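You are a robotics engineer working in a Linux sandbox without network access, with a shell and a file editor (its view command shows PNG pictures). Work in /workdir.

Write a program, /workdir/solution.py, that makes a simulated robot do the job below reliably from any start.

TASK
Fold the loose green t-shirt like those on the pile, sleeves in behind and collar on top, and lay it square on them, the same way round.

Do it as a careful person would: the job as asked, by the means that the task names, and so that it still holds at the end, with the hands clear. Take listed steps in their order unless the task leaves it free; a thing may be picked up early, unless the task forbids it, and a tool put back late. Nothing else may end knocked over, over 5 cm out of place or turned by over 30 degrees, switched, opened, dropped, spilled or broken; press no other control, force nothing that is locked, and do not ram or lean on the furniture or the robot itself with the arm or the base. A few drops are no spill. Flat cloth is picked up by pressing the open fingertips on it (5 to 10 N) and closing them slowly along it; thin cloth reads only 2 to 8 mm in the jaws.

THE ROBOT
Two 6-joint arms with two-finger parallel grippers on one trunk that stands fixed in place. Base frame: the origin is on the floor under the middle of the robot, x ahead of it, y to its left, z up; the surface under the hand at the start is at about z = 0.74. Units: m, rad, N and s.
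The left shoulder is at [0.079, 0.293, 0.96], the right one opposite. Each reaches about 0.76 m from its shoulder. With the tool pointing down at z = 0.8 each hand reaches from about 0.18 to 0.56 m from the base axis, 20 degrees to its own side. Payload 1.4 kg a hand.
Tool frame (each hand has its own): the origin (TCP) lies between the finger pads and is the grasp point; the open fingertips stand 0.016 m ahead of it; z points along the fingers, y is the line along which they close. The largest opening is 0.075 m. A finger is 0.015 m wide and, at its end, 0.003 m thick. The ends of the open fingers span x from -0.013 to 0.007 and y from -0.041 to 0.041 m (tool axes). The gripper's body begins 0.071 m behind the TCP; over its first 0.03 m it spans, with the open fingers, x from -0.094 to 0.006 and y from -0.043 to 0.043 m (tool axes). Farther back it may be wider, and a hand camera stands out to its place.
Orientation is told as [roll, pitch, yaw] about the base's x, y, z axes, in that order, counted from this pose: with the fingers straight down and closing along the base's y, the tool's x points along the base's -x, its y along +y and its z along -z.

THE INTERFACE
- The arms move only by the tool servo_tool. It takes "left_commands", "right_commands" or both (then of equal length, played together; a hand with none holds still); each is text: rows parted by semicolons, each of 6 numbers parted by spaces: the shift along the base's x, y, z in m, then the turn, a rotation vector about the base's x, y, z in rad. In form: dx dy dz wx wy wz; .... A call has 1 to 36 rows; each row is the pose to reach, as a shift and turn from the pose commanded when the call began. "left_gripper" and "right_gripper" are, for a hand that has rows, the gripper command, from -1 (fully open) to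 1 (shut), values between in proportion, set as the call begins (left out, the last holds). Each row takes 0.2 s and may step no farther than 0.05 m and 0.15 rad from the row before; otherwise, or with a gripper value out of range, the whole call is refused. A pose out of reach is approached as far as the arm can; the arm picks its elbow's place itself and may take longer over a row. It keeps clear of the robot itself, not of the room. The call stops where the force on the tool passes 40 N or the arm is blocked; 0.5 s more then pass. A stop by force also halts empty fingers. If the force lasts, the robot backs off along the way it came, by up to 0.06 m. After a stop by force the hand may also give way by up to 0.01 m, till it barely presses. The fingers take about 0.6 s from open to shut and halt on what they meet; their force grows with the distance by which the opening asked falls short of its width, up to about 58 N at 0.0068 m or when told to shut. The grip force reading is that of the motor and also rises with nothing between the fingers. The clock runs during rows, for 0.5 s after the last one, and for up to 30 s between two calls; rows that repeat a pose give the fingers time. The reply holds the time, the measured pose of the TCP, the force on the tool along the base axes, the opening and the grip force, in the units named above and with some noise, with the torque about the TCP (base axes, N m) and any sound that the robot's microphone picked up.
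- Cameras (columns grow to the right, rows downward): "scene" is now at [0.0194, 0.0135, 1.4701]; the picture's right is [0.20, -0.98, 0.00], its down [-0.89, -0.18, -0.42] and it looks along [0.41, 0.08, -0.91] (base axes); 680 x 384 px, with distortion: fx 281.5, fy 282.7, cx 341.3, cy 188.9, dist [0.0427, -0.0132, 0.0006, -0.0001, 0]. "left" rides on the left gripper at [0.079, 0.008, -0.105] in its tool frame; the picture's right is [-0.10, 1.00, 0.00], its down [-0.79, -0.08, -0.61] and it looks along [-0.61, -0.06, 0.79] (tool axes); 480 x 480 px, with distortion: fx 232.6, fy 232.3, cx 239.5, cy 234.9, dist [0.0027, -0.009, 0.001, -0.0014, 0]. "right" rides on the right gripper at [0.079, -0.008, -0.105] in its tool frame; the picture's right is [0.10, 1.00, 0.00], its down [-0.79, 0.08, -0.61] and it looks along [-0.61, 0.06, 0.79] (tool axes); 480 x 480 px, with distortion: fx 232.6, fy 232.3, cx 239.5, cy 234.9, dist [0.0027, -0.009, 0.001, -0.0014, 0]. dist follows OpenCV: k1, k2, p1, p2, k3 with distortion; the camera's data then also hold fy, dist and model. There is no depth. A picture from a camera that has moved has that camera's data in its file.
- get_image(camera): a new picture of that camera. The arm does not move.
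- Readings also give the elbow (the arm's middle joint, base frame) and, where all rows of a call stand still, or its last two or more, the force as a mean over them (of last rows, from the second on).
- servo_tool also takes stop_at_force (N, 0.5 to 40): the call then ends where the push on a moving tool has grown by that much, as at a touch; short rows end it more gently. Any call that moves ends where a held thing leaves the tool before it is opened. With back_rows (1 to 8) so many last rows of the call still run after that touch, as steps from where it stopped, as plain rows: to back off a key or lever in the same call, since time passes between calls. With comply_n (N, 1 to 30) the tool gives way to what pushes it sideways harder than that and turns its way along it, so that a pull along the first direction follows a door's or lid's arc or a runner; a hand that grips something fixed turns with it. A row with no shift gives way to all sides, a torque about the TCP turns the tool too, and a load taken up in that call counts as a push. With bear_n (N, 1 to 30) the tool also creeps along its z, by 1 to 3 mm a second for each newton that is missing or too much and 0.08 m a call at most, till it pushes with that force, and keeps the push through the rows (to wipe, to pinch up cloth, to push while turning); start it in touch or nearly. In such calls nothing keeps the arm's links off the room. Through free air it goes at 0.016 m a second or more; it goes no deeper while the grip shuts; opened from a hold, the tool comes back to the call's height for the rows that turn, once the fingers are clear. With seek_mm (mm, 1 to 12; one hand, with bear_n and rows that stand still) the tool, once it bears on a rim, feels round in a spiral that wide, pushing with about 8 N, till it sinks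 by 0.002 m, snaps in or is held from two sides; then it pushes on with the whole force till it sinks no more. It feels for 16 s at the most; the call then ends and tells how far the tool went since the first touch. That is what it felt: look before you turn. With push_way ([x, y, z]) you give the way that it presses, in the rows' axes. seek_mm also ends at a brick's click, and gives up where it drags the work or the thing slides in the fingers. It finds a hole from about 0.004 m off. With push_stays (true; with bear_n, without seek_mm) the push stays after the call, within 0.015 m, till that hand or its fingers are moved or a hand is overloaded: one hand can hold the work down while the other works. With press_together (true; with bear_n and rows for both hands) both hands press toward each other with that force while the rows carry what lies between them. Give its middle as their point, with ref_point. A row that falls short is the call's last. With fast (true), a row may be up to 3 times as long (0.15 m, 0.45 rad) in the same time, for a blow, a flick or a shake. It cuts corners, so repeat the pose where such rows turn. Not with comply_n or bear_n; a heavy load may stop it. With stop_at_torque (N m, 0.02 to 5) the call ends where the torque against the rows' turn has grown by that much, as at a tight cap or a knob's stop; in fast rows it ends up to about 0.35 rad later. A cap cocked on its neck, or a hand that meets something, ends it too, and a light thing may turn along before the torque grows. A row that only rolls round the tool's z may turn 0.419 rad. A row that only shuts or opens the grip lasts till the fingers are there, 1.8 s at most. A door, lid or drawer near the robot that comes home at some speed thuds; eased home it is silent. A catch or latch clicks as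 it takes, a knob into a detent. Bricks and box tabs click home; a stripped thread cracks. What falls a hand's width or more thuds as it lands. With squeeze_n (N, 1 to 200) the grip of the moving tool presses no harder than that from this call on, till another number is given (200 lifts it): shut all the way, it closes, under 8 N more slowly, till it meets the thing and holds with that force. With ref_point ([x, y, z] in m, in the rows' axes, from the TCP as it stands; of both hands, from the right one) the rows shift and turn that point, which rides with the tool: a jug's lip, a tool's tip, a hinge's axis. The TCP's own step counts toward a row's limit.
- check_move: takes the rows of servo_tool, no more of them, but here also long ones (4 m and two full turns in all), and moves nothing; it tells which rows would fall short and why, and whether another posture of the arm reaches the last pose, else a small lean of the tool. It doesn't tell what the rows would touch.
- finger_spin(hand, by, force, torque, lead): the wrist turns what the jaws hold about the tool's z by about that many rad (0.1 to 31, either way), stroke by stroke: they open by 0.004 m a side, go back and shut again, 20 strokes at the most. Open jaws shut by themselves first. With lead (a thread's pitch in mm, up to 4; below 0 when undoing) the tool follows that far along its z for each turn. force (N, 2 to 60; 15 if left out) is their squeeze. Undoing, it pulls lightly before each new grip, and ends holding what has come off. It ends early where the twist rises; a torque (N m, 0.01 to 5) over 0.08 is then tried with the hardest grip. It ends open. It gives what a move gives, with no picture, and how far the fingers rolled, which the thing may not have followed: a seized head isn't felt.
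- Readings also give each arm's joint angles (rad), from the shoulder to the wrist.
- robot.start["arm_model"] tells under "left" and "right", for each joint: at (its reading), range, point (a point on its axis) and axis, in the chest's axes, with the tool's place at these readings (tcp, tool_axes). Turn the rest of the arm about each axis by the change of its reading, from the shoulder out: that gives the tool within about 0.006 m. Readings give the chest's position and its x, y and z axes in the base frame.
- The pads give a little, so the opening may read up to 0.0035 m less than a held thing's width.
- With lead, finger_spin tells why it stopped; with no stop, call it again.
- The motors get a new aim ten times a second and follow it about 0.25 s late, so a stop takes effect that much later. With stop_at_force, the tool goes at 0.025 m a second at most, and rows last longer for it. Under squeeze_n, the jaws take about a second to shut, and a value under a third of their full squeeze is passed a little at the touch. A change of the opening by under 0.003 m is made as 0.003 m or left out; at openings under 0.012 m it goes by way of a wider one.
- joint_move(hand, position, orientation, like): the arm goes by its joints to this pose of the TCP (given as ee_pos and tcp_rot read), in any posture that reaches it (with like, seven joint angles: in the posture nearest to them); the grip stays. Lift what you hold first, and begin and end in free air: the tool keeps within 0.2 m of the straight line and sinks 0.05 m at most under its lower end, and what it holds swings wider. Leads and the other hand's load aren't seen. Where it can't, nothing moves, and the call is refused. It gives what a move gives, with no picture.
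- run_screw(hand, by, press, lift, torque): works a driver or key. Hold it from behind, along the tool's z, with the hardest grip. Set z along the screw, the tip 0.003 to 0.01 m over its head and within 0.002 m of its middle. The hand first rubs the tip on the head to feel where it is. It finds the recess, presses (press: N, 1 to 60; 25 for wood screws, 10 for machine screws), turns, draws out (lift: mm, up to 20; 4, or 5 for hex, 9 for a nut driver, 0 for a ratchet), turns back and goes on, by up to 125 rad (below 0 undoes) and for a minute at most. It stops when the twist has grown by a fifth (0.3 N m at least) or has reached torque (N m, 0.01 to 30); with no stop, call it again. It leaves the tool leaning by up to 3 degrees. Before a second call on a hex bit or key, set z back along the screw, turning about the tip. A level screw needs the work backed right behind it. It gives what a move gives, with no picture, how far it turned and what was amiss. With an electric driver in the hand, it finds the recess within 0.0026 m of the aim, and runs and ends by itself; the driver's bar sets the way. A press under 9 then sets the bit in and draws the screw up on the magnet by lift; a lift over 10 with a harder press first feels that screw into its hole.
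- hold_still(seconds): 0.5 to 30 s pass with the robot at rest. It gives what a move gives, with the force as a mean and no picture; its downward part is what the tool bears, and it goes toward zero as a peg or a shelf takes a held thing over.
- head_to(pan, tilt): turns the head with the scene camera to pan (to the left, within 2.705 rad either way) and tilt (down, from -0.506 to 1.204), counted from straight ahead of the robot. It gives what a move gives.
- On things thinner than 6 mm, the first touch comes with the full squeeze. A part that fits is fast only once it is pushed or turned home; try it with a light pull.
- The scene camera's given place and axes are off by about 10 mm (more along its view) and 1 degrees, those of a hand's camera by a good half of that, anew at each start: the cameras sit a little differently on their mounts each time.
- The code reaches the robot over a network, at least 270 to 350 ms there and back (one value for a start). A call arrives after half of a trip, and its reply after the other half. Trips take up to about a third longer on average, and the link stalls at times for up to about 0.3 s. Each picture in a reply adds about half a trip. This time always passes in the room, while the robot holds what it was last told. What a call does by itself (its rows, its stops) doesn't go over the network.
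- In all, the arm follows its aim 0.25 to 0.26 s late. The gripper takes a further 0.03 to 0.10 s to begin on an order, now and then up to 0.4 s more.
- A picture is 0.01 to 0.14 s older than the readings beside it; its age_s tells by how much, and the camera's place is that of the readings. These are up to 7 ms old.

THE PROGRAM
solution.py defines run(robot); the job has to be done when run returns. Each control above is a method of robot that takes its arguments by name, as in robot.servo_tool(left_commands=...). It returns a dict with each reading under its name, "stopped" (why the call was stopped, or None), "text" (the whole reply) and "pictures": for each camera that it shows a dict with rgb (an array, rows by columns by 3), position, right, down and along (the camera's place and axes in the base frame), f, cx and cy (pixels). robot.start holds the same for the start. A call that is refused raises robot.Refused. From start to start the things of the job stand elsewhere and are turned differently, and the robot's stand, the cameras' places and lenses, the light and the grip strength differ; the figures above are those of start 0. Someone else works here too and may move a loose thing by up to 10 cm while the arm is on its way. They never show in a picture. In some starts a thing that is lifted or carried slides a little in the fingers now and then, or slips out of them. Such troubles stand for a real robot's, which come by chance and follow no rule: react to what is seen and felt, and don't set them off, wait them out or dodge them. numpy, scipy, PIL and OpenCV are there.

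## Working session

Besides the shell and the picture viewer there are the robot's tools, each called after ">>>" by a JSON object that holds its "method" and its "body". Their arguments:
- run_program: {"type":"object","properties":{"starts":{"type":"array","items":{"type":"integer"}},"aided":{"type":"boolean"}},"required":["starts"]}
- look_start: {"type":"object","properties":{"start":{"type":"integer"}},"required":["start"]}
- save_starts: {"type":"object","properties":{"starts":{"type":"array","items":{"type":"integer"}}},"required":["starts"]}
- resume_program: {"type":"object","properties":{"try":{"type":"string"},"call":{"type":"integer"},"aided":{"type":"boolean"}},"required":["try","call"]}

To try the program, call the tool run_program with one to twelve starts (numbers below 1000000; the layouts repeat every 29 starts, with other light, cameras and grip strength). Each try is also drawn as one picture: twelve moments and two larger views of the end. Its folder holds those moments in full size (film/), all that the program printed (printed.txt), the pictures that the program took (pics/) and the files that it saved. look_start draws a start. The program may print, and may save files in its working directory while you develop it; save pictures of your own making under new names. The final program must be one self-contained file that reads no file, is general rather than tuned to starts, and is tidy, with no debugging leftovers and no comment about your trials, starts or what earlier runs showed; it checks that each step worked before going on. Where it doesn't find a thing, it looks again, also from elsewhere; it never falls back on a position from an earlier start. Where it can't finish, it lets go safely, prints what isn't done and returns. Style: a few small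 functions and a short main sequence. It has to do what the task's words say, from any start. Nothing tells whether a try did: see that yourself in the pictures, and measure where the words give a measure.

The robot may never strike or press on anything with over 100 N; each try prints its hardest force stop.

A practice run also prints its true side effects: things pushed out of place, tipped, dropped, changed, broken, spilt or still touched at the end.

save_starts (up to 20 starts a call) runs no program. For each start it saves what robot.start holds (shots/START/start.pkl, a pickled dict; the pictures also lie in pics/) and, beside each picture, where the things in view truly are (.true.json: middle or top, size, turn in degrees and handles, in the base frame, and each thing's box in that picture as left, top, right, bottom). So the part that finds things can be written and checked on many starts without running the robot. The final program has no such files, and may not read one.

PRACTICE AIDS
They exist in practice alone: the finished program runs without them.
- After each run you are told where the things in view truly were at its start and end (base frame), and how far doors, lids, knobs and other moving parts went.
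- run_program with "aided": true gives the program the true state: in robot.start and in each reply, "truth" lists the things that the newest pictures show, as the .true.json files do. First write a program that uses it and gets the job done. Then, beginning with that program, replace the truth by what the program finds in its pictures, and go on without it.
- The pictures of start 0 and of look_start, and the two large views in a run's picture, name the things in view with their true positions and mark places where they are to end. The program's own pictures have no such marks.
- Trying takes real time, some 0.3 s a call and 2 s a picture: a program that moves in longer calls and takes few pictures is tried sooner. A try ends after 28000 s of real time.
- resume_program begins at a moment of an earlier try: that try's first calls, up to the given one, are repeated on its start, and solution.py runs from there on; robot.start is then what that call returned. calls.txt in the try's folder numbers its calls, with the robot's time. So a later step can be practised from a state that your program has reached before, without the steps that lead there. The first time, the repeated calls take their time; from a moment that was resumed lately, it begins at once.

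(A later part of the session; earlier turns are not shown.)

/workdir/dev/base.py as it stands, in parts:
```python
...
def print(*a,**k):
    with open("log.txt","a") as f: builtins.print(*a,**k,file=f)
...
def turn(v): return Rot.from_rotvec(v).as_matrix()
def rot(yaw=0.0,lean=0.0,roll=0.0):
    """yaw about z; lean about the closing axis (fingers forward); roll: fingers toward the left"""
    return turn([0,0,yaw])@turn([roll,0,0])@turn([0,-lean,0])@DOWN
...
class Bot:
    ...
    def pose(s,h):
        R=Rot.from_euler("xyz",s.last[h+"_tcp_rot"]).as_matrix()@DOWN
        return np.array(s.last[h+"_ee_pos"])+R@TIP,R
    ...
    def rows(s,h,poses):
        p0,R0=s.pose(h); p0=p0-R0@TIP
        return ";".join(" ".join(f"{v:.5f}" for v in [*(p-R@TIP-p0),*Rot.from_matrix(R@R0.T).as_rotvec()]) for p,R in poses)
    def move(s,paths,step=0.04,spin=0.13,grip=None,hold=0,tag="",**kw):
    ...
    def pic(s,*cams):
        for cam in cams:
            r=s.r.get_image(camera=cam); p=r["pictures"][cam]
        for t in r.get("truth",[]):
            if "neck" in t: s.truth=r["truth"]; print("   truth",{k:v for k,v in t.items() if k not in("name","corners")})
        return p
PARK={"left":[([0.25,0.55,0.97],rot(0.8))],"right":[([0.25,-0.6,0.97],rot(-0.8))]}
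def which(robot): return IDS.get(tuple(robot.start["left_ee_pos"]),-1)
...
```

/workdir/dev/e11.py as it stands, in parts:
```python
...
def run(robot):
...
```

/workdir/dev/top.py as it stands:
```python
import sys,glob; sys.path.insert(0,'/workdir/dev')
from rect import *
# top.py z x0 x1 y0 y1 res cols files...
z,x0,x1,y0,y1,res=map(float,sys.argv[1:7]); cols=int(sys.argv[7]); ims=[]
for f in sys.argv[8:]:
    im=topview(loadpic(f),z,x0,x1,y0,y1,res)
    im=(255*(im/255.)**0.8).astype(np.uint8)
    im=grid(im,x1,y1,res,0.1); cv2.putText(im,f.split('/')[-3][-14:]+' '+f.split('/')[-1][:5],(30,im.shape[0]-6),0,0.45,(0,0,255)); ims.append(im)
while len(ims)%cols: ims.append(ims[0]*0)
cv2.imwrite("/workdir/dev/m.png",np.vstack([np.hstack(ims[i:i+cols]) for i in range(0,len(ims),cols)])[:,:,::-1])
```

View /workdir/dev/m.png

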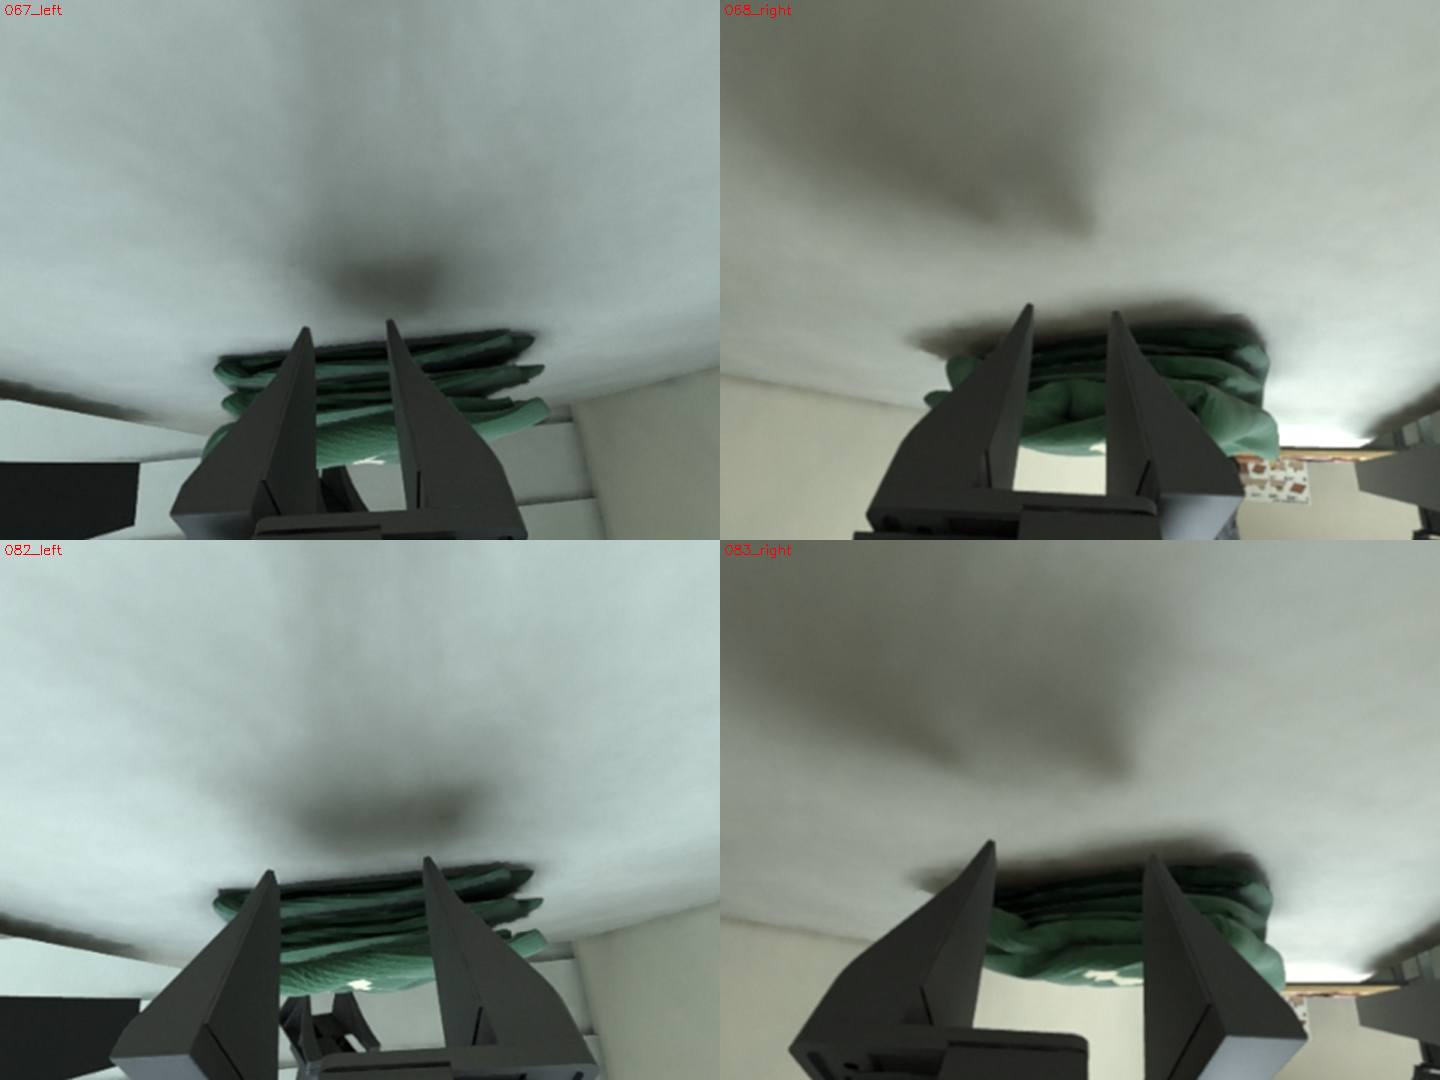

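```bash
cd /workdir; python3 -c "
import cv2,numpy as np
o=[]
for f in ('067_left','082_left','068_right','083_right'):
    im=cv2.imread('runs/014_start3/pics/'+f+'.png')[195:325,110:400][::-1,::-1]
    im=cv2.resize(im,None,fx=2.6,fy=2.6,interpolation=cv2.INTER_CUBIC); o.append((255*(im/255.)**0.6).astype(np.uint8))
top=np.vstack([np.hstack(o[:2]),np.hstack(o[2:])])
s=[cv2.resize(cv2.imread('runs/014_start3/pics/'+f+'_scene.png')[150:290,470:640],(754,620),interpolation=cv2.INTER_CUBIC) for f in ('065','080')]
cv2.imwrite('dev/m.png',np.vstack([top,(255*(np.hstack(s)/255.)**0.7).astype(np.uint8)]))"
```

```text
(no output)
```

View /workdir/dev/m.png

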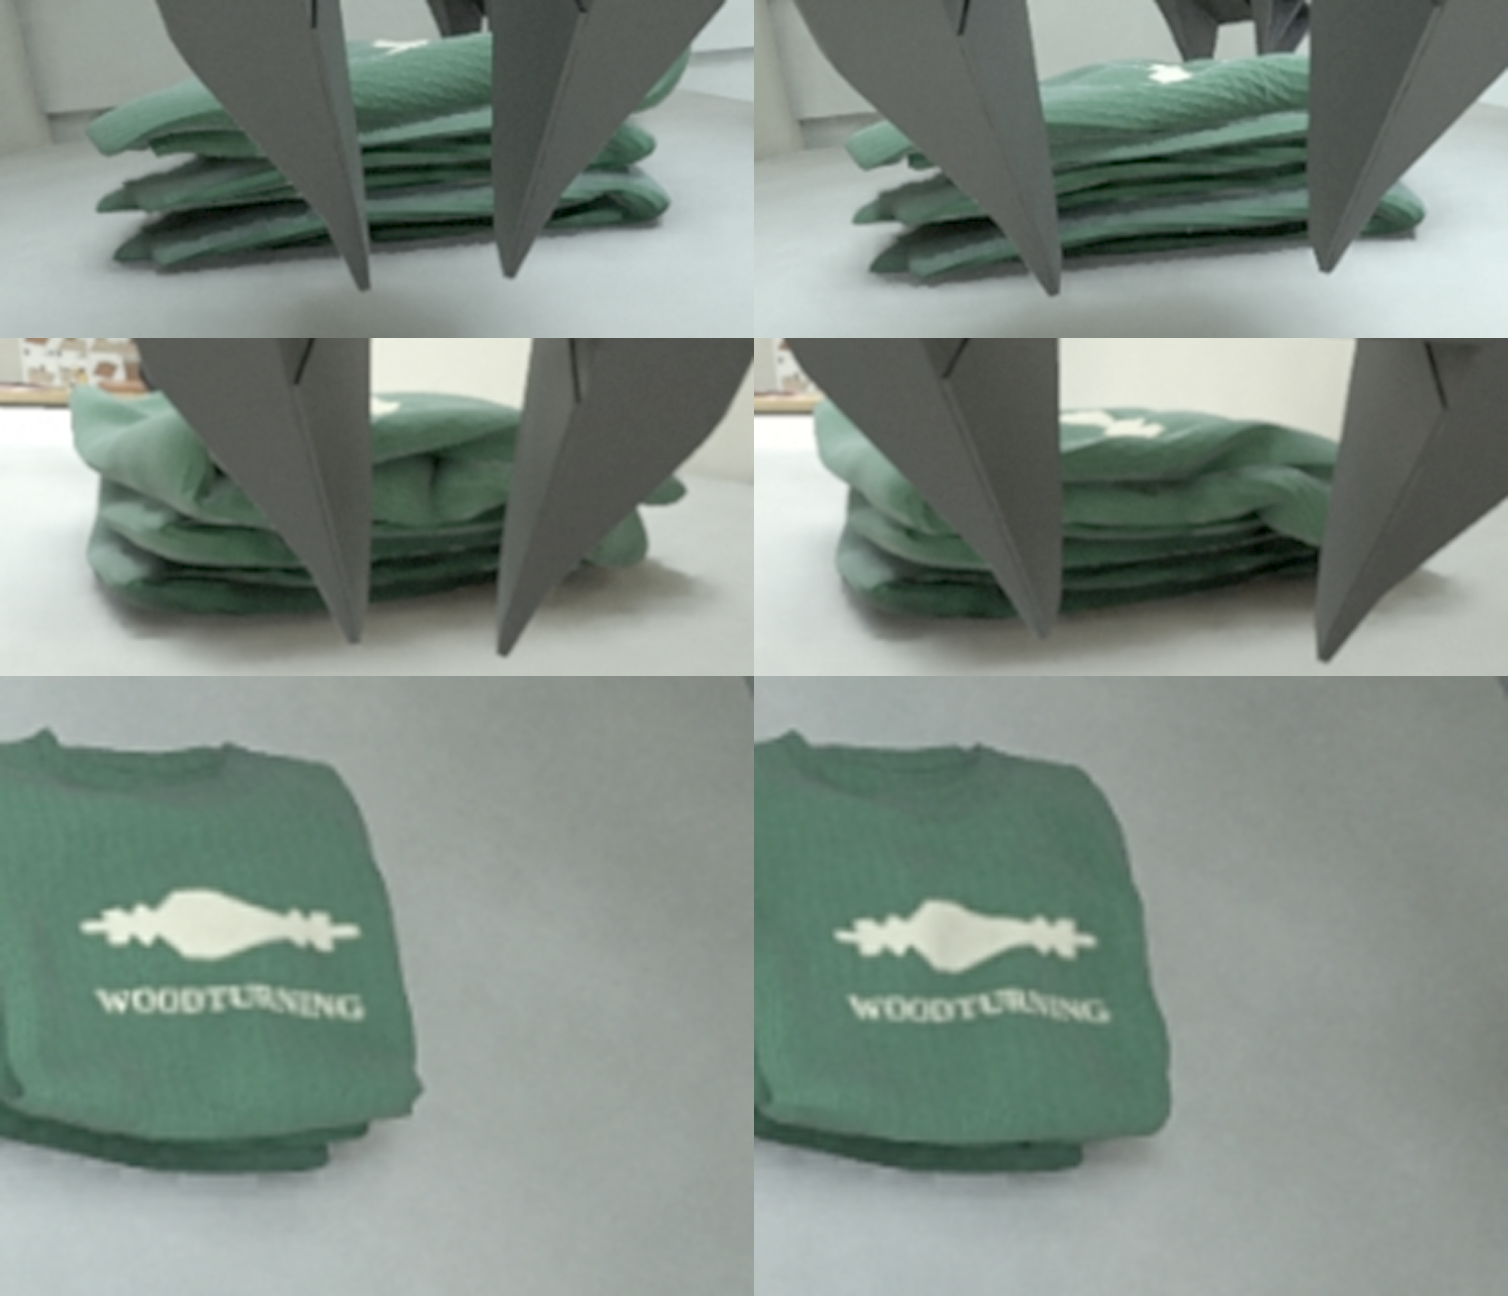

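```bash
cd /workdir; for s in 0 1 2 3 4 5; do echo == $s; grep -h -E "truth|shut" runs/010_start$s/log.txt runs/010_start$s/printed.txt 2>/dev/null | cut -c1-250 | uniq | head -12; done
```

```text
== 0
   truth {'centre': [0.47, 0.122, 0.743], 'top_z': 0.759, 'own_corners': [[0.252, -0.099, 0.75], [0.594, -0.135, 0.759], [0.759, 0.176, 0.742], [0.226, 0.302, 0.742]], 'lies_open': 1.0, 'neck': [0.515, 0.334, 0.742]}
[shut] t=29.5  | l [0.406 0.33  0.739] e [-1 -1  0] [0 0 0] F [-2.0, 0.9, 8.4] gap 0.0037 | r [ 0.321 -0.066  0.741] e [-2 -1 -1] [0 0 0] F [-1.4, -0.6, 10.4] gap 0.0022
   truth {'centre': [0.469, 0.125, 0.743], 'top_z': 0.761, 'own_corners': [[0.264, -0.099, 0.752], [0.596, -0.149, 0.753], [0.756, 0.2, 0.742], [0.24, 0.304, 0.742]], 'lies_open': 1.0, 'neck': [0.502, 0.342, 0.742]}
[shut] t=39.7  | r [ 0.324 -0.068  0.742] e [-3 -1 -1] [0 0 0] F [-0.5, 1.7, 9.7] gap 0.0041
   truth {'centre': [0.53, 0.114, 0.824], 'top_z': 0.945, 'own_corners': [[0.415, -0.121, 0.887], [0.577, -0.152, 0.753], [0.753, 0.197, 0.742], [0.49, 0.252, 0.78]], 'lies_open': 0.51, 'neck': [0.56, 0.334, 0.845]}
   truth {'centre': [0.438, 0.13, 0.745], 'top_z': 0.763, 'own_corners': [[0.288, -0.106, 0.742], [0.537, -0.147, 0.752], [0.706, 0.21, 0.742], [0.452, 0.243, 0.741]], 'lies_open': 0.82, 'neck': [0.453, 0.353, 0.742]}
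[shut] t=62.8  | l [0.554 0.296 0.739] e [-2 -1  0] [0 1 0] F [-2.2, 1.4, 9.5] gap 0.0044 | r [ 0.473 -0.1    0.74 ] e [-2 -1 -1] [0 0 0] F [0.1, 1.5, 9.7] gap 0.0022
   truth {'centre': [0.441, 0.129, 0.745], 'top_z': 0.763, 'own_corners': [[0.289, -0.107, 0.742], [0.524, -0.145, 0.753], [0.696, 0.22, 0.742], [0.456, 0.239, 0.741]], 'lies_open': 0.79, 'neck': [0.463, 0.35, 0.742]}
[shut] t=68.6  | r [ 0.479 -0.098  0.74 ] e [ 1 -1 -2] [0 0 0] F [-2.5, -1.0, 8.2] gap 0.0019
   truth {'centre': [0.444, 0.129, 0.745], 'top_z': 0.762, 'own_corners': [[0.294, -0.11, 0.742], [0.535, -0.142, 0.752], [0.696, 0.221, 0.741], [0.457, 0.239, 0.741]], 'lies_open': 0.79, 'neck': [0.463, 0.35, 0.742]}
[shut] t=74.1  | r [ 0.472 -0.098  0.74 ] e [-4 -1 -2] [0 1 0] F [-4.0, -1.1, 9.0] gap 0.0019
   truth {'centre': [0.444, 0.129, 0.745], 'top_z': 0.762, 'own_corners': [[0.299, -0.111, 0.742], [0.528, -0.142, 0.752], [0.696, 0.221, 0.741], [0.458, 0.239, 0.741]], 'lies_open': 0.78, 'neck': [0.463, 0.349, 0.742]}
== 1
   truth {'centre': [0.477, 0.149, 0.742], 'top_z': 0.747, 'own_corners': [[0.274, -0.092, 0.742], [0.638, -0.119, 0.743], [0.762, 0.243, 0.742], [0.216, 0.302, 0.742]], 'lies_open': 1.0, 'neck': [0.499, 0.369, 0.742]}
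[shut] t=24.2  | l [0.387 0.336 0.742] e [ 1 -1  0] [-1  0  0] F [-1.7, 0.3, 6.4] gap 0.0037 | r [ 0.348 -0.067  0.742] e [-1 -1 -1] [0 0 0] F [-1.7, -0.5, 8.7] gap 0.003
   truth {'centre': [0.468, 0.151, 0.743], 'top_z': 0.763, 'own_corners': [[0.306, -0.096, 0.752], [0.619, -0.123, 0.744], [0.742, 0.256, 0.742], [0.236, 0.307, 0.742]], 'lies_open': 0.96, 'neck': [0.475, 0.372, 0.742]}
[shut] t=30.7  | r [ 0.351 -0.067  0.743] e [-1 -1 -1] [0 0 0] F [-0.4, 1.5, 7.5] gap 0.003
   truth {'centre': [0.468, 0.15, 0.743], 'top_z': 0.764, 'own_corners': [[0.306, -0.092, 0.753], [0.61, -0.122, 0.751], [0.742, 0.255, 0.742], [0.236, 0.305, 0.743]], 'lies_open': 0.94, 'neck': [0.475, 0.372, 0.742]}
[shut] t=41.0  | r [ 0.351 -0.066  0.742] e [-3 -2 -1] [-1  1  0] F [-2.5, -1.0, 7.5] gap 0.0041
   truth {'centre': [0.535, 0.146, 0.827], 'top_z': 0.955, 'own_corners': [[0.46, -0.103, 0.893], [0.605, -0.12, 0.752], [0.741, 0.254, 0.742], [0.488, 0.279, 0.783]], 'lies_open': 0.48, 'neck': [0.537, 0.368, 0.846]}
   truth {'centre': [0.444, 0.154, 0.745], 'top_z': 0.761, 'own_corners': [[0.321, -0.096, 0.742], [0.568, -0.117, 0.753], [0.701, 0.26, 0.742], [0.455, 0.269, 0.741]], 'lies_open': 0.81, 'neck': [0.434, 0.376, 0.742]}
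[shut] t=60.1  | l [0.542 0.319 0.742] e [ 0 -2  0] [-1  0  0] F [3.1, -0.4, 7.5] gap 0.0033 | r [ 0.502 -0.081  0.741] e [-2 -1 -1] [0 0 0] F [-2.8, 0.6, 6.5] gap 0.003
   truth {'centre': [0.45, 0.153, 0.745], 'top_z': 0.761, 'own_corners': [[0.325, -0.096, 0.742], [0.549, -0.113, 0.752], [0.684, 0.27, 0.743], [0.465, 0.265, 0.741]], 'lies_open': 0.75, 'neck': [0.455, 0.371, 0.742]}
[shut] t=67.8  | l [0.542 0.323 0.742] e [ 0 -2  0] [-1  0  0] F [-2.4, 0.3, 8.4] gap 0.0037 | r [ 0.506 -0.079  0.741] e [-2 -1 -1] [0 0 0] F [-1.9, -0.2, 4.8] gap 0.003
   truth {'centre': [0.452, 0.152, 0.745], 'top_z': 0.762, 'own_corners': [[0.33, -0.099, 0.742], [0.554, -0.113, 0.753], [0.678, 0.278, 0.743], [0.466, 0.265, 0.741]], 'lies_open': 0.74, 'neck': [0.455, 0.37, 0.742]}
== 2
   truth {'centre': [0.473, 0.138, 0.742], 'top_z': 0.747, 'own_corners': [[0.255, -0.088, 0.742], [0.617, -0.133, 0.743], [0.763, 0.206, 0.742], [0.225, 0.307, 0.742]], 'lies_open': 1.0, 'neck': [0.512, 0.354, 0.742]}
[shut] t=26.2  | l [0.399 0.335 0.739] e [-4 -2 -1] [-1  1  0] F [-2.7, 1.2, 9.8] gap 0.0041 | r [ 0.342 -0.067  0.742] e [ 3 -1 -1] [-1 -1  0] F [-0.1, -1.0, 10.5] gap 0.0063
   truth {'centre': [0.532, 0.131, 0.818], 'top_z': 0.941, 'own_corners': [[0.444, -0.116, 0.869], [0.585, -0.145, 0.743], [0.752, 0.214, 0.742], [0.501, 0.276, 0.769]], 'lies_open': 0.5, 'neck': [0.556, 0.352, 0.833]}
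   truth {'centre': [0.451, 0.138, 0.745], 'top_z': 0.77, 'own_corners': [[0.329, -0.101, 0.742], [0.548, -0.145, 0.744], [0.716, 0.217, 0.742], [0.485, 0.266, 0.741]], 'lies_open': 0.8, 'neck': [0.464, 0.362, 0.742]}
[shut] t=49.0  | l [0.551 0.307 0.739] e [-4 -1 -1] [0 1 0] F [-4.1, 0.6, 9.8] gap 0.0041 | r [ 0.495 -0.09   0.742] e [3 0 0] [ 0 -1  0] F [0.4, 0.4, 9.1] gap 0.0032
   truth {'centre': [0.458, 0.135, 0.745], 'top_z': 0.763, 'own_corners': [[0.332, -0.104, 0.741], [0.531, -0.141, 0.745], [0.709, 0.218, 0.742], [0.488, 0.264, 0.741]], 'lies_open': 0.76, 'neck': [0.479, 0.356, 0.742]}
[shut] t=55.1  | r [ 0.491 -0.088  0.742] e [ 7  0 -1] [ 0 -1  0] F [1.3, 0.9, 11.7] gap 0.0036
   truth {'centre': [0.351, 0.155, 0.82], 'top_z': 0.94, 'own_corners': [[0.334, -0.101, 0.742], [0.311, -0.102, 0.875], [0.384, 0.268, 0.76], [0.488, 0.264, 0.741]], 'lies_open': 0.25, 'neck': [0.371, 0.377, 0.841]}
   truth {'centre': [0.422, 0.144, 0.747], 'top_z': 0.766, 'own_corners': [[0.334, -0.101, 0.742], [0.437, -0.123, 0.742], [0.392, 0.262, 0.745], [0.494, 0.262, 0.741]], 'lies_open': 0.55, 'neck': [0.463, 0.361, 0.742]}
== 3
   truth {'centre': [0.477, 0.141, 0.742], 'top_z': 0.747, 'own_corners': [[0.267, -0.093, 0.742], [0.63, -0.124, 0.743], [0.763, 0.214, 0.742], [0.223, 0.307, 0.743]], 'lies_open': 1.0, 'neck': [0.51, 0.357, 0.742]}
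[shut] t=28.1  | l [0.393 0.335 0.741] e [-2 -1 -1] [-1  0  0] F [-1.0, -0.4, 8.1] gap 0.0041 | r [ 0.345 -0.065  0.743] e [-1 -2  0] [-1  0  0] F [-0.7, 0.5, 7.9] gap 0.0046
   truth {'centre': [0.539, 0.132, 0.818], 'top_z': 0.938, 'own_corners': [[0.445, -0.111, 0.875], [0.596, -0.143, 0.744], [0.755, 0.22, 0.742], [0.497, 0.273, 0.776]], 'lies_open': 0.49, 'neck': [0.558, 0.353, 0.825]}
   truth {'centre': [0.46, 0.141, 0.744], 'top_z': 0.766, 'own_corners': [[0.331, -0.098, 0.742], [0.562, -0.139, 0.753], [0.727, 0.224, 0.742], [0.481, 0.263, 0.741]], 'lies_open': 0.82, 'neck': [0.473, 0.364, 0.742]}
[shut] t=51.0  | l [0.548 0.313 0.741] e [-4 -2 -1] [-1  1  0] F [1.0, 0.7, 7.3] gap 0.0037 | r [ 0.5   -0.084  0.742] e [ 0 -2  0] [0 0 0] F [3.6, 3.0, 8.1] gap 0.0044
   truth {'centre': [0.357, 0.158, 0.823], 'top_z': 0.936, 'own_corners': [[0.333, -0.096, 0.742], [0.328, -0.1, 0.869], [0.412, 0.263, 0.754], [0.484, 0.262, 0.742]], 'lies_open': 0.21, 'neck': [0.383, 0.372, 0.858]}
   truth {'centre': [0.427, 0.147, 0.747], 'top_z': 0.764, 'own_corners': [[0.331, -0.097, 0.742], [0.448, -0.122, 0.742], [0.409, 0.261, 0.745], [0.486, 0.262, 0.741]], 'lies_open': 0.54, 'neck': [0.478, 0.362, 0.742]}
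== 4
   truth {'centre': [0.482, 0.126, 0.743], 'top_z': 0.758, 'own_corners': [[0.268, -0.101, 0.742], [0.628, -0.14, 0.743], [0.769, 0.183, 0.742], [0.234, 0.301, 0.742]], 'lies_open': 1.0, 'neck': [0.522, 0.338, 0.742]}
[shut] t=29.3  | l [0.405 0.317 0.738] e [-5 -3 -1] [-1  1  0] F [-0.9, 0.0, 10.1] gap 0.0036 | r [ 0.348 -0.078  0.742] e [-2 -2  0] [0 0 0] F [-2.3, 0.2, 10.0] gap 0.0046
   truth {'centre': [0.544, 0.126, 0.821], 'top_z': 0.939, 'own_corners': [[0.449, -0.115, 0.864], [0.588, -0.148, 0.743], [0.759, 0.206, 0.742], [0.516, 0.269, 0.776]], 'lies_open': 0.47, 'neck': [0.567, 0.345, 0.839]}
   truth {'centre': [0.464, 0.135, 0.744], 'top_z': 0.764, 'own_corners': [[0.35, -0.105, 0.742], [0.569, -0.146, 0.743], [0.728, 0.22, 0.742], [0.493, 0.26, 0.741]], 'lies_open': 0.8, 'neck': [0.471, 0.358, 0.742]}
[shut] t=52.3  | l [0.558 0.3   0.737] e [-6 -2 -1] [-1  2  0] F [-5.0, 0.6, 9.2] gap 0.0034 | r [ 0.493 -0.103  0.741] e [-2 -3  0] [-1  0  0] F [0.7, 1.1, 10.3] gap 0.0036
   truth {'centre': [0.367, 0.154, 0.815], 'top_z': 0.932, 'own_corners': [[0.352, -0.103, 0.742], [0.328, -0.092, 0.859], [0.402, 0.282, 0.751], [0.497, 0.259, 0.743]], 'lies_open': 0.24, 'neck': [0.386, 0.371, 0.84]}
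   truth {'centre': [0.433, 0.141, 0.747], 'top_z': 0.766, 'own_corners': [[0.352, -0.103, 0.741], [0.438, -0.122, 0.741], [0.404, 0.273, 0.745], [0.498, 0.259, 0.741]], 'lies_open': 0.53, 'neck': [0.475, 0.353, 0.742]}
== 5
   truth {'centre': [0.464, 0.136, 0.742], 'top_z': 0.747, 'own_corners': [[0.25, -0.094, 0.742], [0.611, -0.14, 0.743], [0.753, 0.213, 0.742], [0.212, 0.304, 0.742]], 'lies_open': 1.0, 'neck': [0.498, 0.354, 0.742]}
[shut] t=39.2  | l [0.389 0.325 0.743] e [0 0 0] [0 0 0] F [-0.8, 1.1, 9.2] gap 0.006 | r [ 0.33  -0.073  0.74 ] e [0 0 0] [0 0 0] F [1.3, 1.4, 8.7] gap 0.0072
   truth {'centre': [0.521, 0.133, 0.822], 'top_z': 0.943, 'own_corners': [[0.445, -0.115, 0.866], [0.585, -0.138, 0.743], [0.736, 0.223, 0.742], [0.474, 0.28, 0.778]], 'lies_open': 0.5, 'neck': [0.54, 0.353, 0.843]}
   truth {'centre': [0.433, 0.142, 0.745], 'top_z': 0.768, 'own_corners': [[0.331, -0.102, 0.742], [0.55, -0.135, 0.743], [0.694, 0.233, 0.742], [0.429, 0.28, 0.749]], 'lies_open': 0.8, 'neck': [0.435, 0.365, 0.742]}
[shut] t=61.8  | l [0.542 0.305 0.742] e [0 0 0] [0 0 0] F [-1.8, 0.4, 10.1] gap 0.0036 | r [ 0.486 -0.096  0.74 ] e [ 0 -1  0] [0 0 0] F [-0.2, 1.0, 9.1] gap 0.003
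   truth {'centre': [0.44, 0.141, 0.746], 'top_z': 0.763, 'own_corners': [[0.336, -0.104, 0.742], [0.53, -0.129, 0.75], [0.679, 0.243, 0.743], [0.445, 0.276, 0.747]], 'lies_open': 0.74, 'neck': [0.459, 0.356, 0.742]}
[shut] t=75.3  | r [ 0.483 -0.093  0.74 ] e [0 0 0] [0 0 0] F [-0.2, -0.5, 8.8] gap 0.0056
   truth {'centre': [0.339, 0.159, 0.823], 'top_z': 0.942, 'own_corners': [[0.339, -0.1, 0.742], [0.336, -0.09, 0.892], [0.39, 0.288, 0.791], [0.445, 0.276, 0.747]], 'lies_open': 0.23, 'neck': [0.349, 0.375, 0.835]}
   truth {'centre': [0.412, 0.147, 0.747], 'top_z': 0.769, 'own_corners': [[0.338, -0.102, 0.742], [0.466, -0.113, 0.741], [0.413, 0.278, 0.752], [0.448, 0.276, 0.744]], 'lies_open': 0.58, 'neck': [0.436, 0.362, 0.742]}
```

```bash
cd /workdir; for s in 2 3 4 5; do ls runs/010_start$s/pics/*scene.png | tr '\n' ' '; echo; done; python3 - <<'EOF'
import glob,subprocess
fs=[]
for s in (2,3,4,5):
    f=sorted(glob.glob(f'runs/010_start{s}/pics/*scene.png'))
    f=[x for x in f if '000_' not in x]
    fs+=[f[0],f[2],f[4]]
subprocess.run(['python3','dev/top.py','0.745','0.17','0.8','-0.22','0.44','0.0014','3']+fs)
EOF
```

```text
runs/010_start2/pics/000_scene.png runs/010_start2/pics/009_scene.png runs/010_start2/pics/016_scene.png runs/010_start2/pics/021_scene.png runs/010_start2/pics/034_scene.png runs/010_start2/pics/039_scene.png 
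runs/010_start3/pics/000_scene.png runs/010_start3/pics/009_scene.png runs/010_start3/pics/016_scene.png runs/010_start3/pics/021_scene.png runs/010_start3/pics/029_scene.png runs/010_start3/pics/034_scene.png 
runs/010_start4/pics/000_scene.png runs/010_start4/pics/010_scene.png runs/010_start4/pics/017_scene.png runs/010_start4/pics/022_scene.png runs/010_start4/pics/030_scene.png runs/010_start4/pics/035_scene.png 
runs/010_start5/pics/000_scene.png runs/010_start5/pics/009_scene.png runs/010_start5/pics/020_scene.png runs/010_start5/pics/025_scene.png runs/010_start5/pics/043_scene.png runs/010_start5/pics/048_scene.png 
```

View /workdir/dev/m.png

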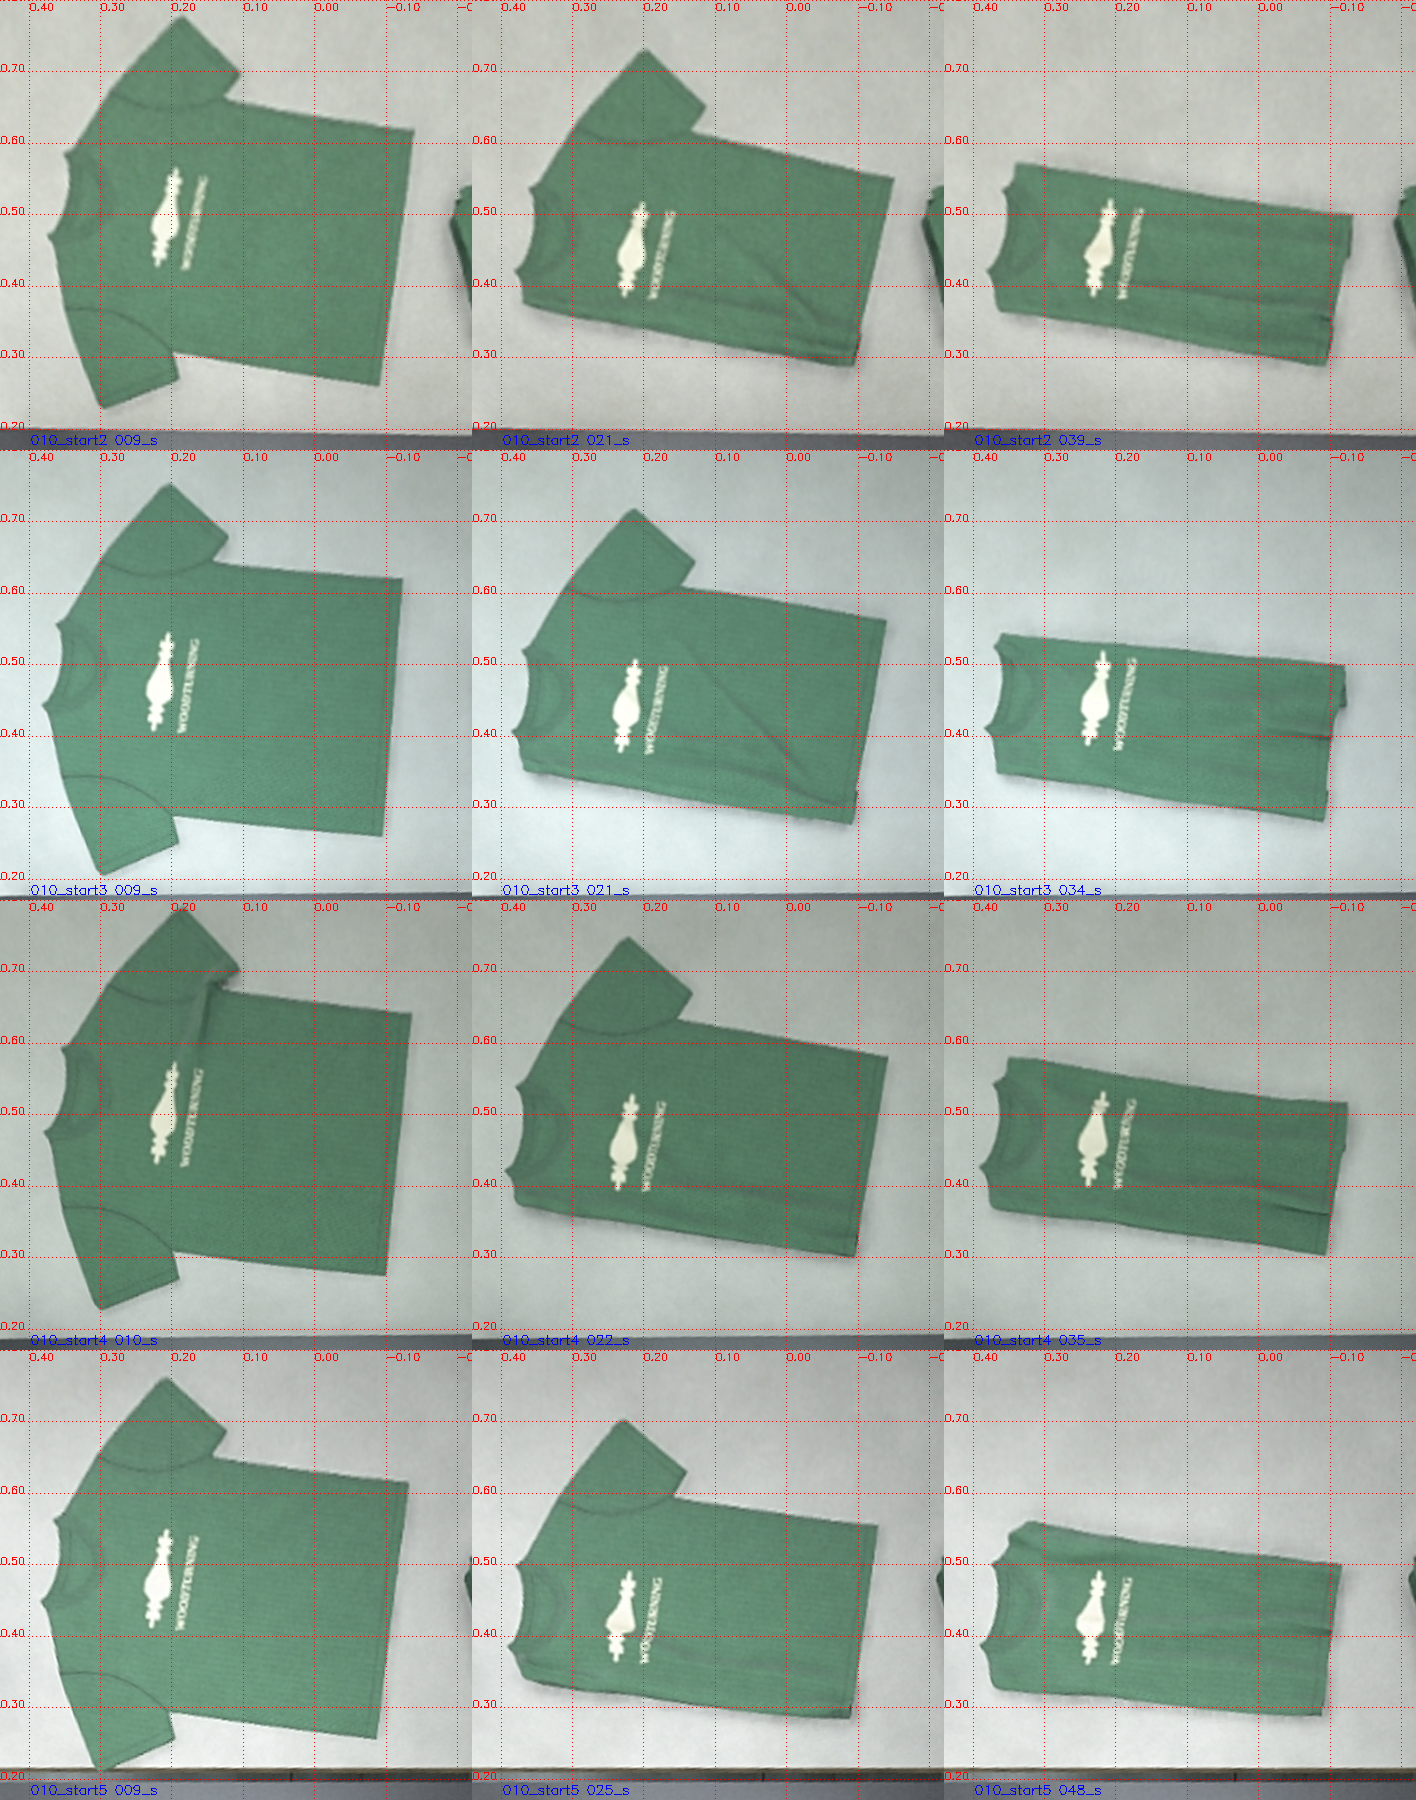

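```bash
cd /workdir; cat > dev/e12.py <<'EOF'
import re
def probe(b,h,y,z,R):
    p0,R0=b.pose(h)
    poses=[(np.array([0.33,y,0.95]),R),(np.array([0.30,y,z]),R)]+[(np.array([x,y,z]),R) for x in np.arange(0.28,0.115,-0.01)]
    try: t=b.r.check_move(**{h+"_commands":b.rows(h,poses)})["text"]
    except b.r.Refused as e: t="REF "+str(e)
    return t.replace("\n"," | ")
def run(robot):
    b=Bot(robot); k=which(robot)
    b.move(PARK,step=0.048)
    for pan,tilt in ((0.7,1.15),(0,1.15),(-0.7,1.15),(-0.2,0.8)):
        robot.head_to(pan=pan,tilt=tilt); b.pic("scene")
    if k==13:
        for y in (-0.22,-0.33,-0.38):
            for az in (-70,-90,-105,-120):
                for l in (35,50,65):
                    print("L",y,az,l,probe(b,"left",y,0.80,rot(np.radians(az),np.radians(l))))
    if k==18:
        for y in (-0.38,-0.45,-0.52):
            for az in (-90,-60):
                for l in (0,-20):
                    for t in (0,15,30):
                        print("R",y,az,l,t,probe(b,"right",y,0.80,turn([0,np.radians(t),0])@rot(np.radians(az),np.radians(l))))
EOF
cat dev/base.py dev/see.py dev/e12.py > solution.py
```

```text
(no output)
```

>>> {"method": "run_program", "body": {"starts": [0,4,6,9,11,12,13,14,18,19,21,26], "aided": true}}

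```text
start 0: the program ran to its end; ended at 12 s after 9 calls; force stops 0; side effects: none; picture: runs/015_start0/film.png
truly, at the start (base frame, m): green t-shirt middle [0.451, 0.04, 0.742], its own corners (two of the hem, then the upper outer ends) [[0.183, 0.209, 0.742], [0.201, -0.155, 0.743], [0.591, -0.227, 0.743], [0.564, 0.321, 0.743]], the middle of its top edge [0.675, 0.052, 0.742], 100% lying open; folded green t-shirt middle [0.274, -0.411, 0.771], turned -86.0 degrees; folded green t-shirt middle [0.268, -0.406, 0.75], turned -88.0 degrees
truly, at the end (base frame, m): green t-shirt middle [0.451, 0.04, 0.742], its own corners (two of the hem, then the upper outer ends) [[0.183, 0.209, 0.742], [0.201, -0.155, 0.743], [0.591, -0.227, 0.743], [0.564, 0.321, 0.743]], the middle of its top edge [0.675, 0.052, 0.742], 100% lying open; folded green t-shirt middle [0.274, -0.411, 0.771], turned -86.0 degrees; folded green t-shirt middle [0.268, -0.406, 0.75], turned -88.0 degrees

start 4: the program ran to its end; ended at 12 s after 9 calls; force stops 0; side effects: none; picture: runs/015_start4/film.png
truly, at the start (base frame, m): green t-shirt middle [0.513, -0.018, 0.742], its own corners (two of the hem, then the upper outer ends) [[0.248, 0.156, 0.742], [0.259, -0.208, 0.743], [0.648, -0.288, 0.743], [0.631, 0.26, 0.743]], the middle of its top edge [0.737, -0.011, 0.742], 100% lying open; folded green t-shirt middle [0.427, -0.472, 0.771], turned -69.0 degrees; folded green t-shirt middle [0.419, -0.469, 0.75], turned -71.0 degrees
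truly, at the end (base frame, m): green t-shirt middle [0.513, -0.018, 0.742], its own corners (two of the hem, then the upper outer ends) [[0.248, 0.156, 0.742], [0.259, -0.208, 0.743], [0.648, -0.288, 0.743], [0.631, 0.26, 0.743]], the middle of its top edge [0.737, -0.011, 0.742], 100% lying open; folded green t-shirt middle [0.427, -0.472, 0.771], turned -69.0 degrees; folded green t-shirt middle [0.419, -0.469, 0.75], turned -71.0 degrees

start 6: the program ran to its end; ended at 13 s after 9 calls; force stops 0; side effects: none; picture: runs/015_start6/film.png
truly, at the start (base frame, m): green t-shirt middle [0.486, 0.037, 0.742], its own corners (two of the hem, then the upper outer ends) [[0.193, 0.158, 0.742], [0.272, -0.198, 0.743], [0.669, -0.203, 0.743], [0.55, 0.332, 0.743]], the middle of its top edge [0.704, 0.086, 0.742], 100% lying open; folded green t-shirt middle [0.365, -0.396, 0.771], turned -60.0 degrees; folded green t-shirt middle [0.357, -0.394, 0.75], turned -63.0 degrees
truly, at the end (base frame, m): green t-shirt middle [0.486, 0.037, 0.742], its own corners (two of the hem, then the upper outer ends) [[0.193, 0.158, 0.742], [0.272, -0.198, 0.743], [0.669, -0.203, 0.743], [0.55, 0.332, 0.743]], the middle of its top edge [0.704, 0.086, 0.742], 100% lying open; folded green t-shirt middle [0.365, -0.396, 0.771], turned -60.0 degrees; folded green t-shirt middle [0.357, -0.394, 0.75], turned -63.0 degrees

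start 9: the program ran to its end; ended at 12 s after 9 calls; force stops 0; side effects: none; picture: runs/015_start9/film.png
truly, at the start (base frame, m): green t-shirt middle [0.465, 0.067, 0.742], its own corners (two of the hem, then the upper outer ends) [[0.187, 0.22, 0.742], [0.227, -0.143, 0.743], [0.621, -0.192, 0.743], [0.561, 0.354, 0.743]], the middle of its top edge [0.688, 0.092, 0.742], 100% lying open; folded green t-shirt middle [0.316, -0.299, 0.771], turned -95.0 degrees; folded green t-shirt middle [0.311, -0.293, 0.75], turned -97.0 degrees
truly, at the end (base frame, m): green t-shirt middle [0.465, 0.067, 0.742], its own corners (two of the hem, then the upper outer ends) [[0.187, 0.22, 0.742], [0.227, -0.143, 0.743], [0.621, -0.192, 0.743], [0.561, 0.354, 0.743]], the middle of its top edge [0.688, 0.092, 0.742], 100% lying open; folded green t-shirt middle [0.316, -0.299, 0.771], turned -95.0 degrees; folded green t-shirt middle [0.311, -0.293, 0.75], turned -97.0 degrees

start 11: the program ran to its end; ended at 12 s after 9 calls; force stops 0; side effects: none; picture: runs/015_start11/film.png
truly, at the start (base frame, m): green t-shirt middle [0.487, 0.067, 0.742], its own corners (two of the hem, then the upper outer ends) [[0.212, 0.225, 0.742], [0.245, -0.138, 0.743], [0.638, -0.195, 0.742], [0.589, 0.351, 0.743]], the middle of its top edge [0.71, 0.087, 0.742], 100% lying open; folded green t-shirt middle [0.328, -0.374, 0.771], turned -56.0 degrees; folded green t-shirt middle [0.32, -0.373, 0.75], turned -58.0 degrees
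truly, at the end (base frame, m): green t-shirt middle [0.487, 0.067, 0.742], its own corners (two of the hem, then the upper outer ends) [[0.212, 0.225, 0.742], [0.245, -0.138, 0.743], [0.638, -0.195, 0.742], [0.589, 0.351, 0.743]], the middle of its top edge [0.71, 0.087, 0.742], 100% lying open; folded green t-shirt middle [0.328, -0.374, 0.771], turned -56.0 degrees; folded green t-shirt middle [0.32, -0.373, 0.75], turned -58.0 degrees

start 12: the program ran to its end; ended at 12 s after 9 calls; force stops 0; side effects: none; picture: runs/015_start12/film.png
truly, at the start (base frame, m): green t-shirt middle [0.519, 0.158, 0.742], its own corners (two of the hem, then the upper outer ends) [[0.236, 0.302, 0.742], [0.288, -0.059, 0.743], [0.684, -0.095, 0.743], [0.605, 0.448, 0.743]], the middle of its top edge [0.741, 0.19, 0.742], 100% lying open; folded green t-shirt middle [0.464, -0.288, 0.771], turned -107.0 degrees; folded green t-shirt middle [0.46, -0.281, 0.75], turned -109.0 degrees
truly, at the end (base frame, m): green t-shirt middle [0.519, 0.158, 0.742], its own corners (two of the hem, then the upper outer ends) [[0.236, 0.302, 0.742], [0.288, -0.059, 0.743], [0.684, -0.095, 0.743], [0.605, 0.448, 0.743]], the middle of its top edge [0.741, 0.19, 0.742], 100% lying open; folded green t-shirt middle [0.464, -0.288, 0.771], turned -107.0 degrees; folded green t-shirt middle [0.46, -0.281, 0.75], turned -109.0 degrees

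start 13: the program ran to its end; ended at 22 s after 45 calls; force stops 0; side effects: none; picture: runs/015_start13/film.png
truly, at the start (base frame, m): green t-shirt middle [0.475, -0.047, 0.742], its own corners (two of the hem, then the upper outer ends) [[0.182, 0.076, 0.742], [0.26, -0.281, 0.743], [0.657, -0.288, 0.743], [0.54, 0.248, 0.743]], the middle of its top edge [0.694, 0.0, 0.742], 100% lying open; folded green t-shirt middle [0.288, -0.448, 0.771], turned -90.0 degrees; folded green t-shirt middle [0.282, -0.443, 0.75], turned -93.0 degrees
truly, at the end (base frame, m): green t-shirt middle [0.475, -0.047, 0.742], its own corners (two of the hem, then the upper outer ends) [[0.182, 0.076, 0.742], [0.26, -0.281, 0.743], [0.657, -0.288, 0.743], [0.54, 0.248, 0.743]], the middle of its top edge [0.694, 0.0, 0.742], 100% lying open; folded green t-shirt middle [0.288, -0.448, 0.771], turned -90.0 degrees; folded green t-shirt middle [0.282, -0.443, 0.75], turned -93.0 degrees

start 14: the program ran to its end; ended at 13 s after 9 calls; force stops 0; side effects: none; picture: runs/015_start14/film.png
truly, at the start (base frame, m): green t-shirt middle [0.47, -0.07, 0.742], its own corners (two of the hem, then the upper outer ends) [[0.201, 0.099, 0.742], [0.22, -0.265, 0.743], [0.61, -0.337, 0.743], [0.583, 0.211, 0.743]], the middle of its top edge [0.694, -0.058, 0.742], 100% lying open; folded green t-shirt middle [0.36, -0.545, 0.771], turned -101.0 degrees; folded green t-shirt middle [0.355, -0.538, 0.75], turned -104.0 degrees
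truly, at the end (base frame, m): green t-shirt middle [0.47, -0.07, 0.742], its own corners (two of the hem, then the upper outer ends) [[0.201, 0.099, 0.742], [0.22, -0.265, 0.743], [0.61, -0.337, 0.743], [0.583, 0.211, 0.743]], the middle of its top edge [0.694, -0.058, 0.742], 100% lying open; folded green t-shirt middle [0.36, -0.545, 0.771], turned -101.0 degrees; folded green t-shirt middle [0.355, -0.538, 0.75], turned -104.0 degrees

start 18: the program ran to its end; ended at 25 s after 45 calls; force stops 0; side effects: none; picture: runs/015_start18/film.png
truly, at the start (base frame, m): green t-shirt middle [0.457, 0.045, 0.742], its own corners (two of the hem, then the upper outer ends) [[0.193, 0.221, 0.742], [0.202, -0.144, 0.743], [0.591, -0.226, 0.743], [0.577, 0.323, 0.743]], the middle of its top edge [0.681, 0.051, 0.742], 100% lying open; folded green t-shirt middle [0.295, -0.428, 0.771], turned -68.0 degrees; folded green t-shirt middle [0.287, -0.425, 0.75], turned -71.0 degrees
truly, at the end (base frame, m): green t-shirt middle [0.457, 0.045, 0.742], its own corners (two of the hem, then the upper outer ends) [[0.193, 0.221, 0.742], [0.202, -0.144, 0.743], [0.591, -0.226, 0.743], [0.577, 0.323, 0.743]], the middle of its top edge [0.681, 0.051, 0.742], 100% lying open; folded green t-shirt middle [0.295, -0.428, 0.771], turned -68.0 degrees; folded green t-shirt middle [0.287, -0.425, 0.75], turned -71.0 degrees

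start 19: the program ran to its end; ended at 12 s after 9 calls; force stops 0; side effects: none; picture: runs/015_start19/film.png
truly, at the start (base frame, m): green t-shirt middle [0.456, 0.066, 0.742], its own corners (two of the hem, then the upper outer ends) [[0.189, 0.238, 0.742], [0.204, -0.127, 0.743], [0.594, -0.203, 0.743], [0.571, 0.346, 0.743]], the middle of its top edge [0.68, 0.075, 0.742], 100% lying open; folded green t-shirt middle [0.378, -0.414, 0.771], turned -111.0 degrees; folded green t-shirt middle [0.374, -0.406, 0.75], turned -114.0 degrees
truly, at the end (base frame, m): green t-shirt middle [0.456, 0.066, 0.742], its own corners (two of the hem, then the upper outer ends) [[0.189, 0.238, 0.742], [0.204, -0.127, 0.743], [0.594, -0.203, 0.743], [0.571, 0.346, 0.743]], the middle of its top edge [0.68, 0.075, 0.742], 100% lying open; folded green t-shirt middle [0.378, -0.414, 0.771], turned -111.0 degrees; folded green t-shirt middle [0.374, -0.406, 0.75], turned -114.0 degrees

start 21: the program ran to its end; ended at 12 s after 9 calls; force stops 0; side effects: none; picture: runs/015_start21/film.png
truly, at the start (base frame, m): green t-shirt middle [0.471, 0.13, 0.742], its own corners (two of the hem, then the upper outer ends) [[0.181, 0.259, 0.742], [0.251, -0.099, 0.743], [0.648, -0.116, 0.743], [0.543, 0.423, 0.743]], the middle of its top edge [0.691, 0.172, 0.742], 100% lying open; folded green t-shirt middle [0.309, -0.29, 0.771], turned -81.0 degrees; folded green t-shirt middle [0.302, -0.285, 0.75], turned -83.0 degrees
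truly, at the end (base frame, m): green t-shirt middle [0.471, 0.13, 0.742], its own corners (two of the hem, then the upper outer ends) [[0.181, 0.259, 0.742], [0.251, -0.099, 0.743], [0.648, -0.116, 0.743], [0.543, 0.423, 0.743]], the middle of its top edge [0.691, 0.172, 0.742], 100% lying open; folded green t-shirt middle [0.309, -0.29, 0.771], turned -81.0 degrees; folded green t-shirt middle [0.302, -0.285, 0.75], turned -83.0 degrees

start 26: the program ran to its end; ended at 12 s after 9 calls; force stops 0; side effects: none; picture: runs/015_start26/film.png
truly, at the start (base frame, m): green t-shirt middle [0.46, 0.102, 0.742], its own corners (two of the hem, then the upper outer ends) [[0.167, 0.224, 0.742], [0.246, -0.132, 0.743], [0.643, -0.139, 0.743], [0.524, 0.397, 0.743]], the middle of its top edge [0.679, 0.15, 0.742], 100% lying open; folded green t-shirt middle [0.311, -0.365, 0.771], turned -71.0 degrees; folded green t-shirt middle [0.304, -0.362, 0.75], turned -74.0 degrees
truly, at the end (base frame, m): green t-shirt middle [0.46, 0.102, 0.742], its own corners (two of the hem, then the upper outer ends) [[0.167, 0.224, 0.742], [0.246, -0.132, 0.743], [0.643, -0.139, 0.743], [0.524, 0.397, 0.743]], the middle of its top edge [0.679, 0.15, 0.742], 100% lying open; folded green t-shirt middle [0.311, -0.365, 0.771], turned -71.0 degrees; folded green t-shirt middle [0.304, -0.362, 0.75], turned -74.0 degrees
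```

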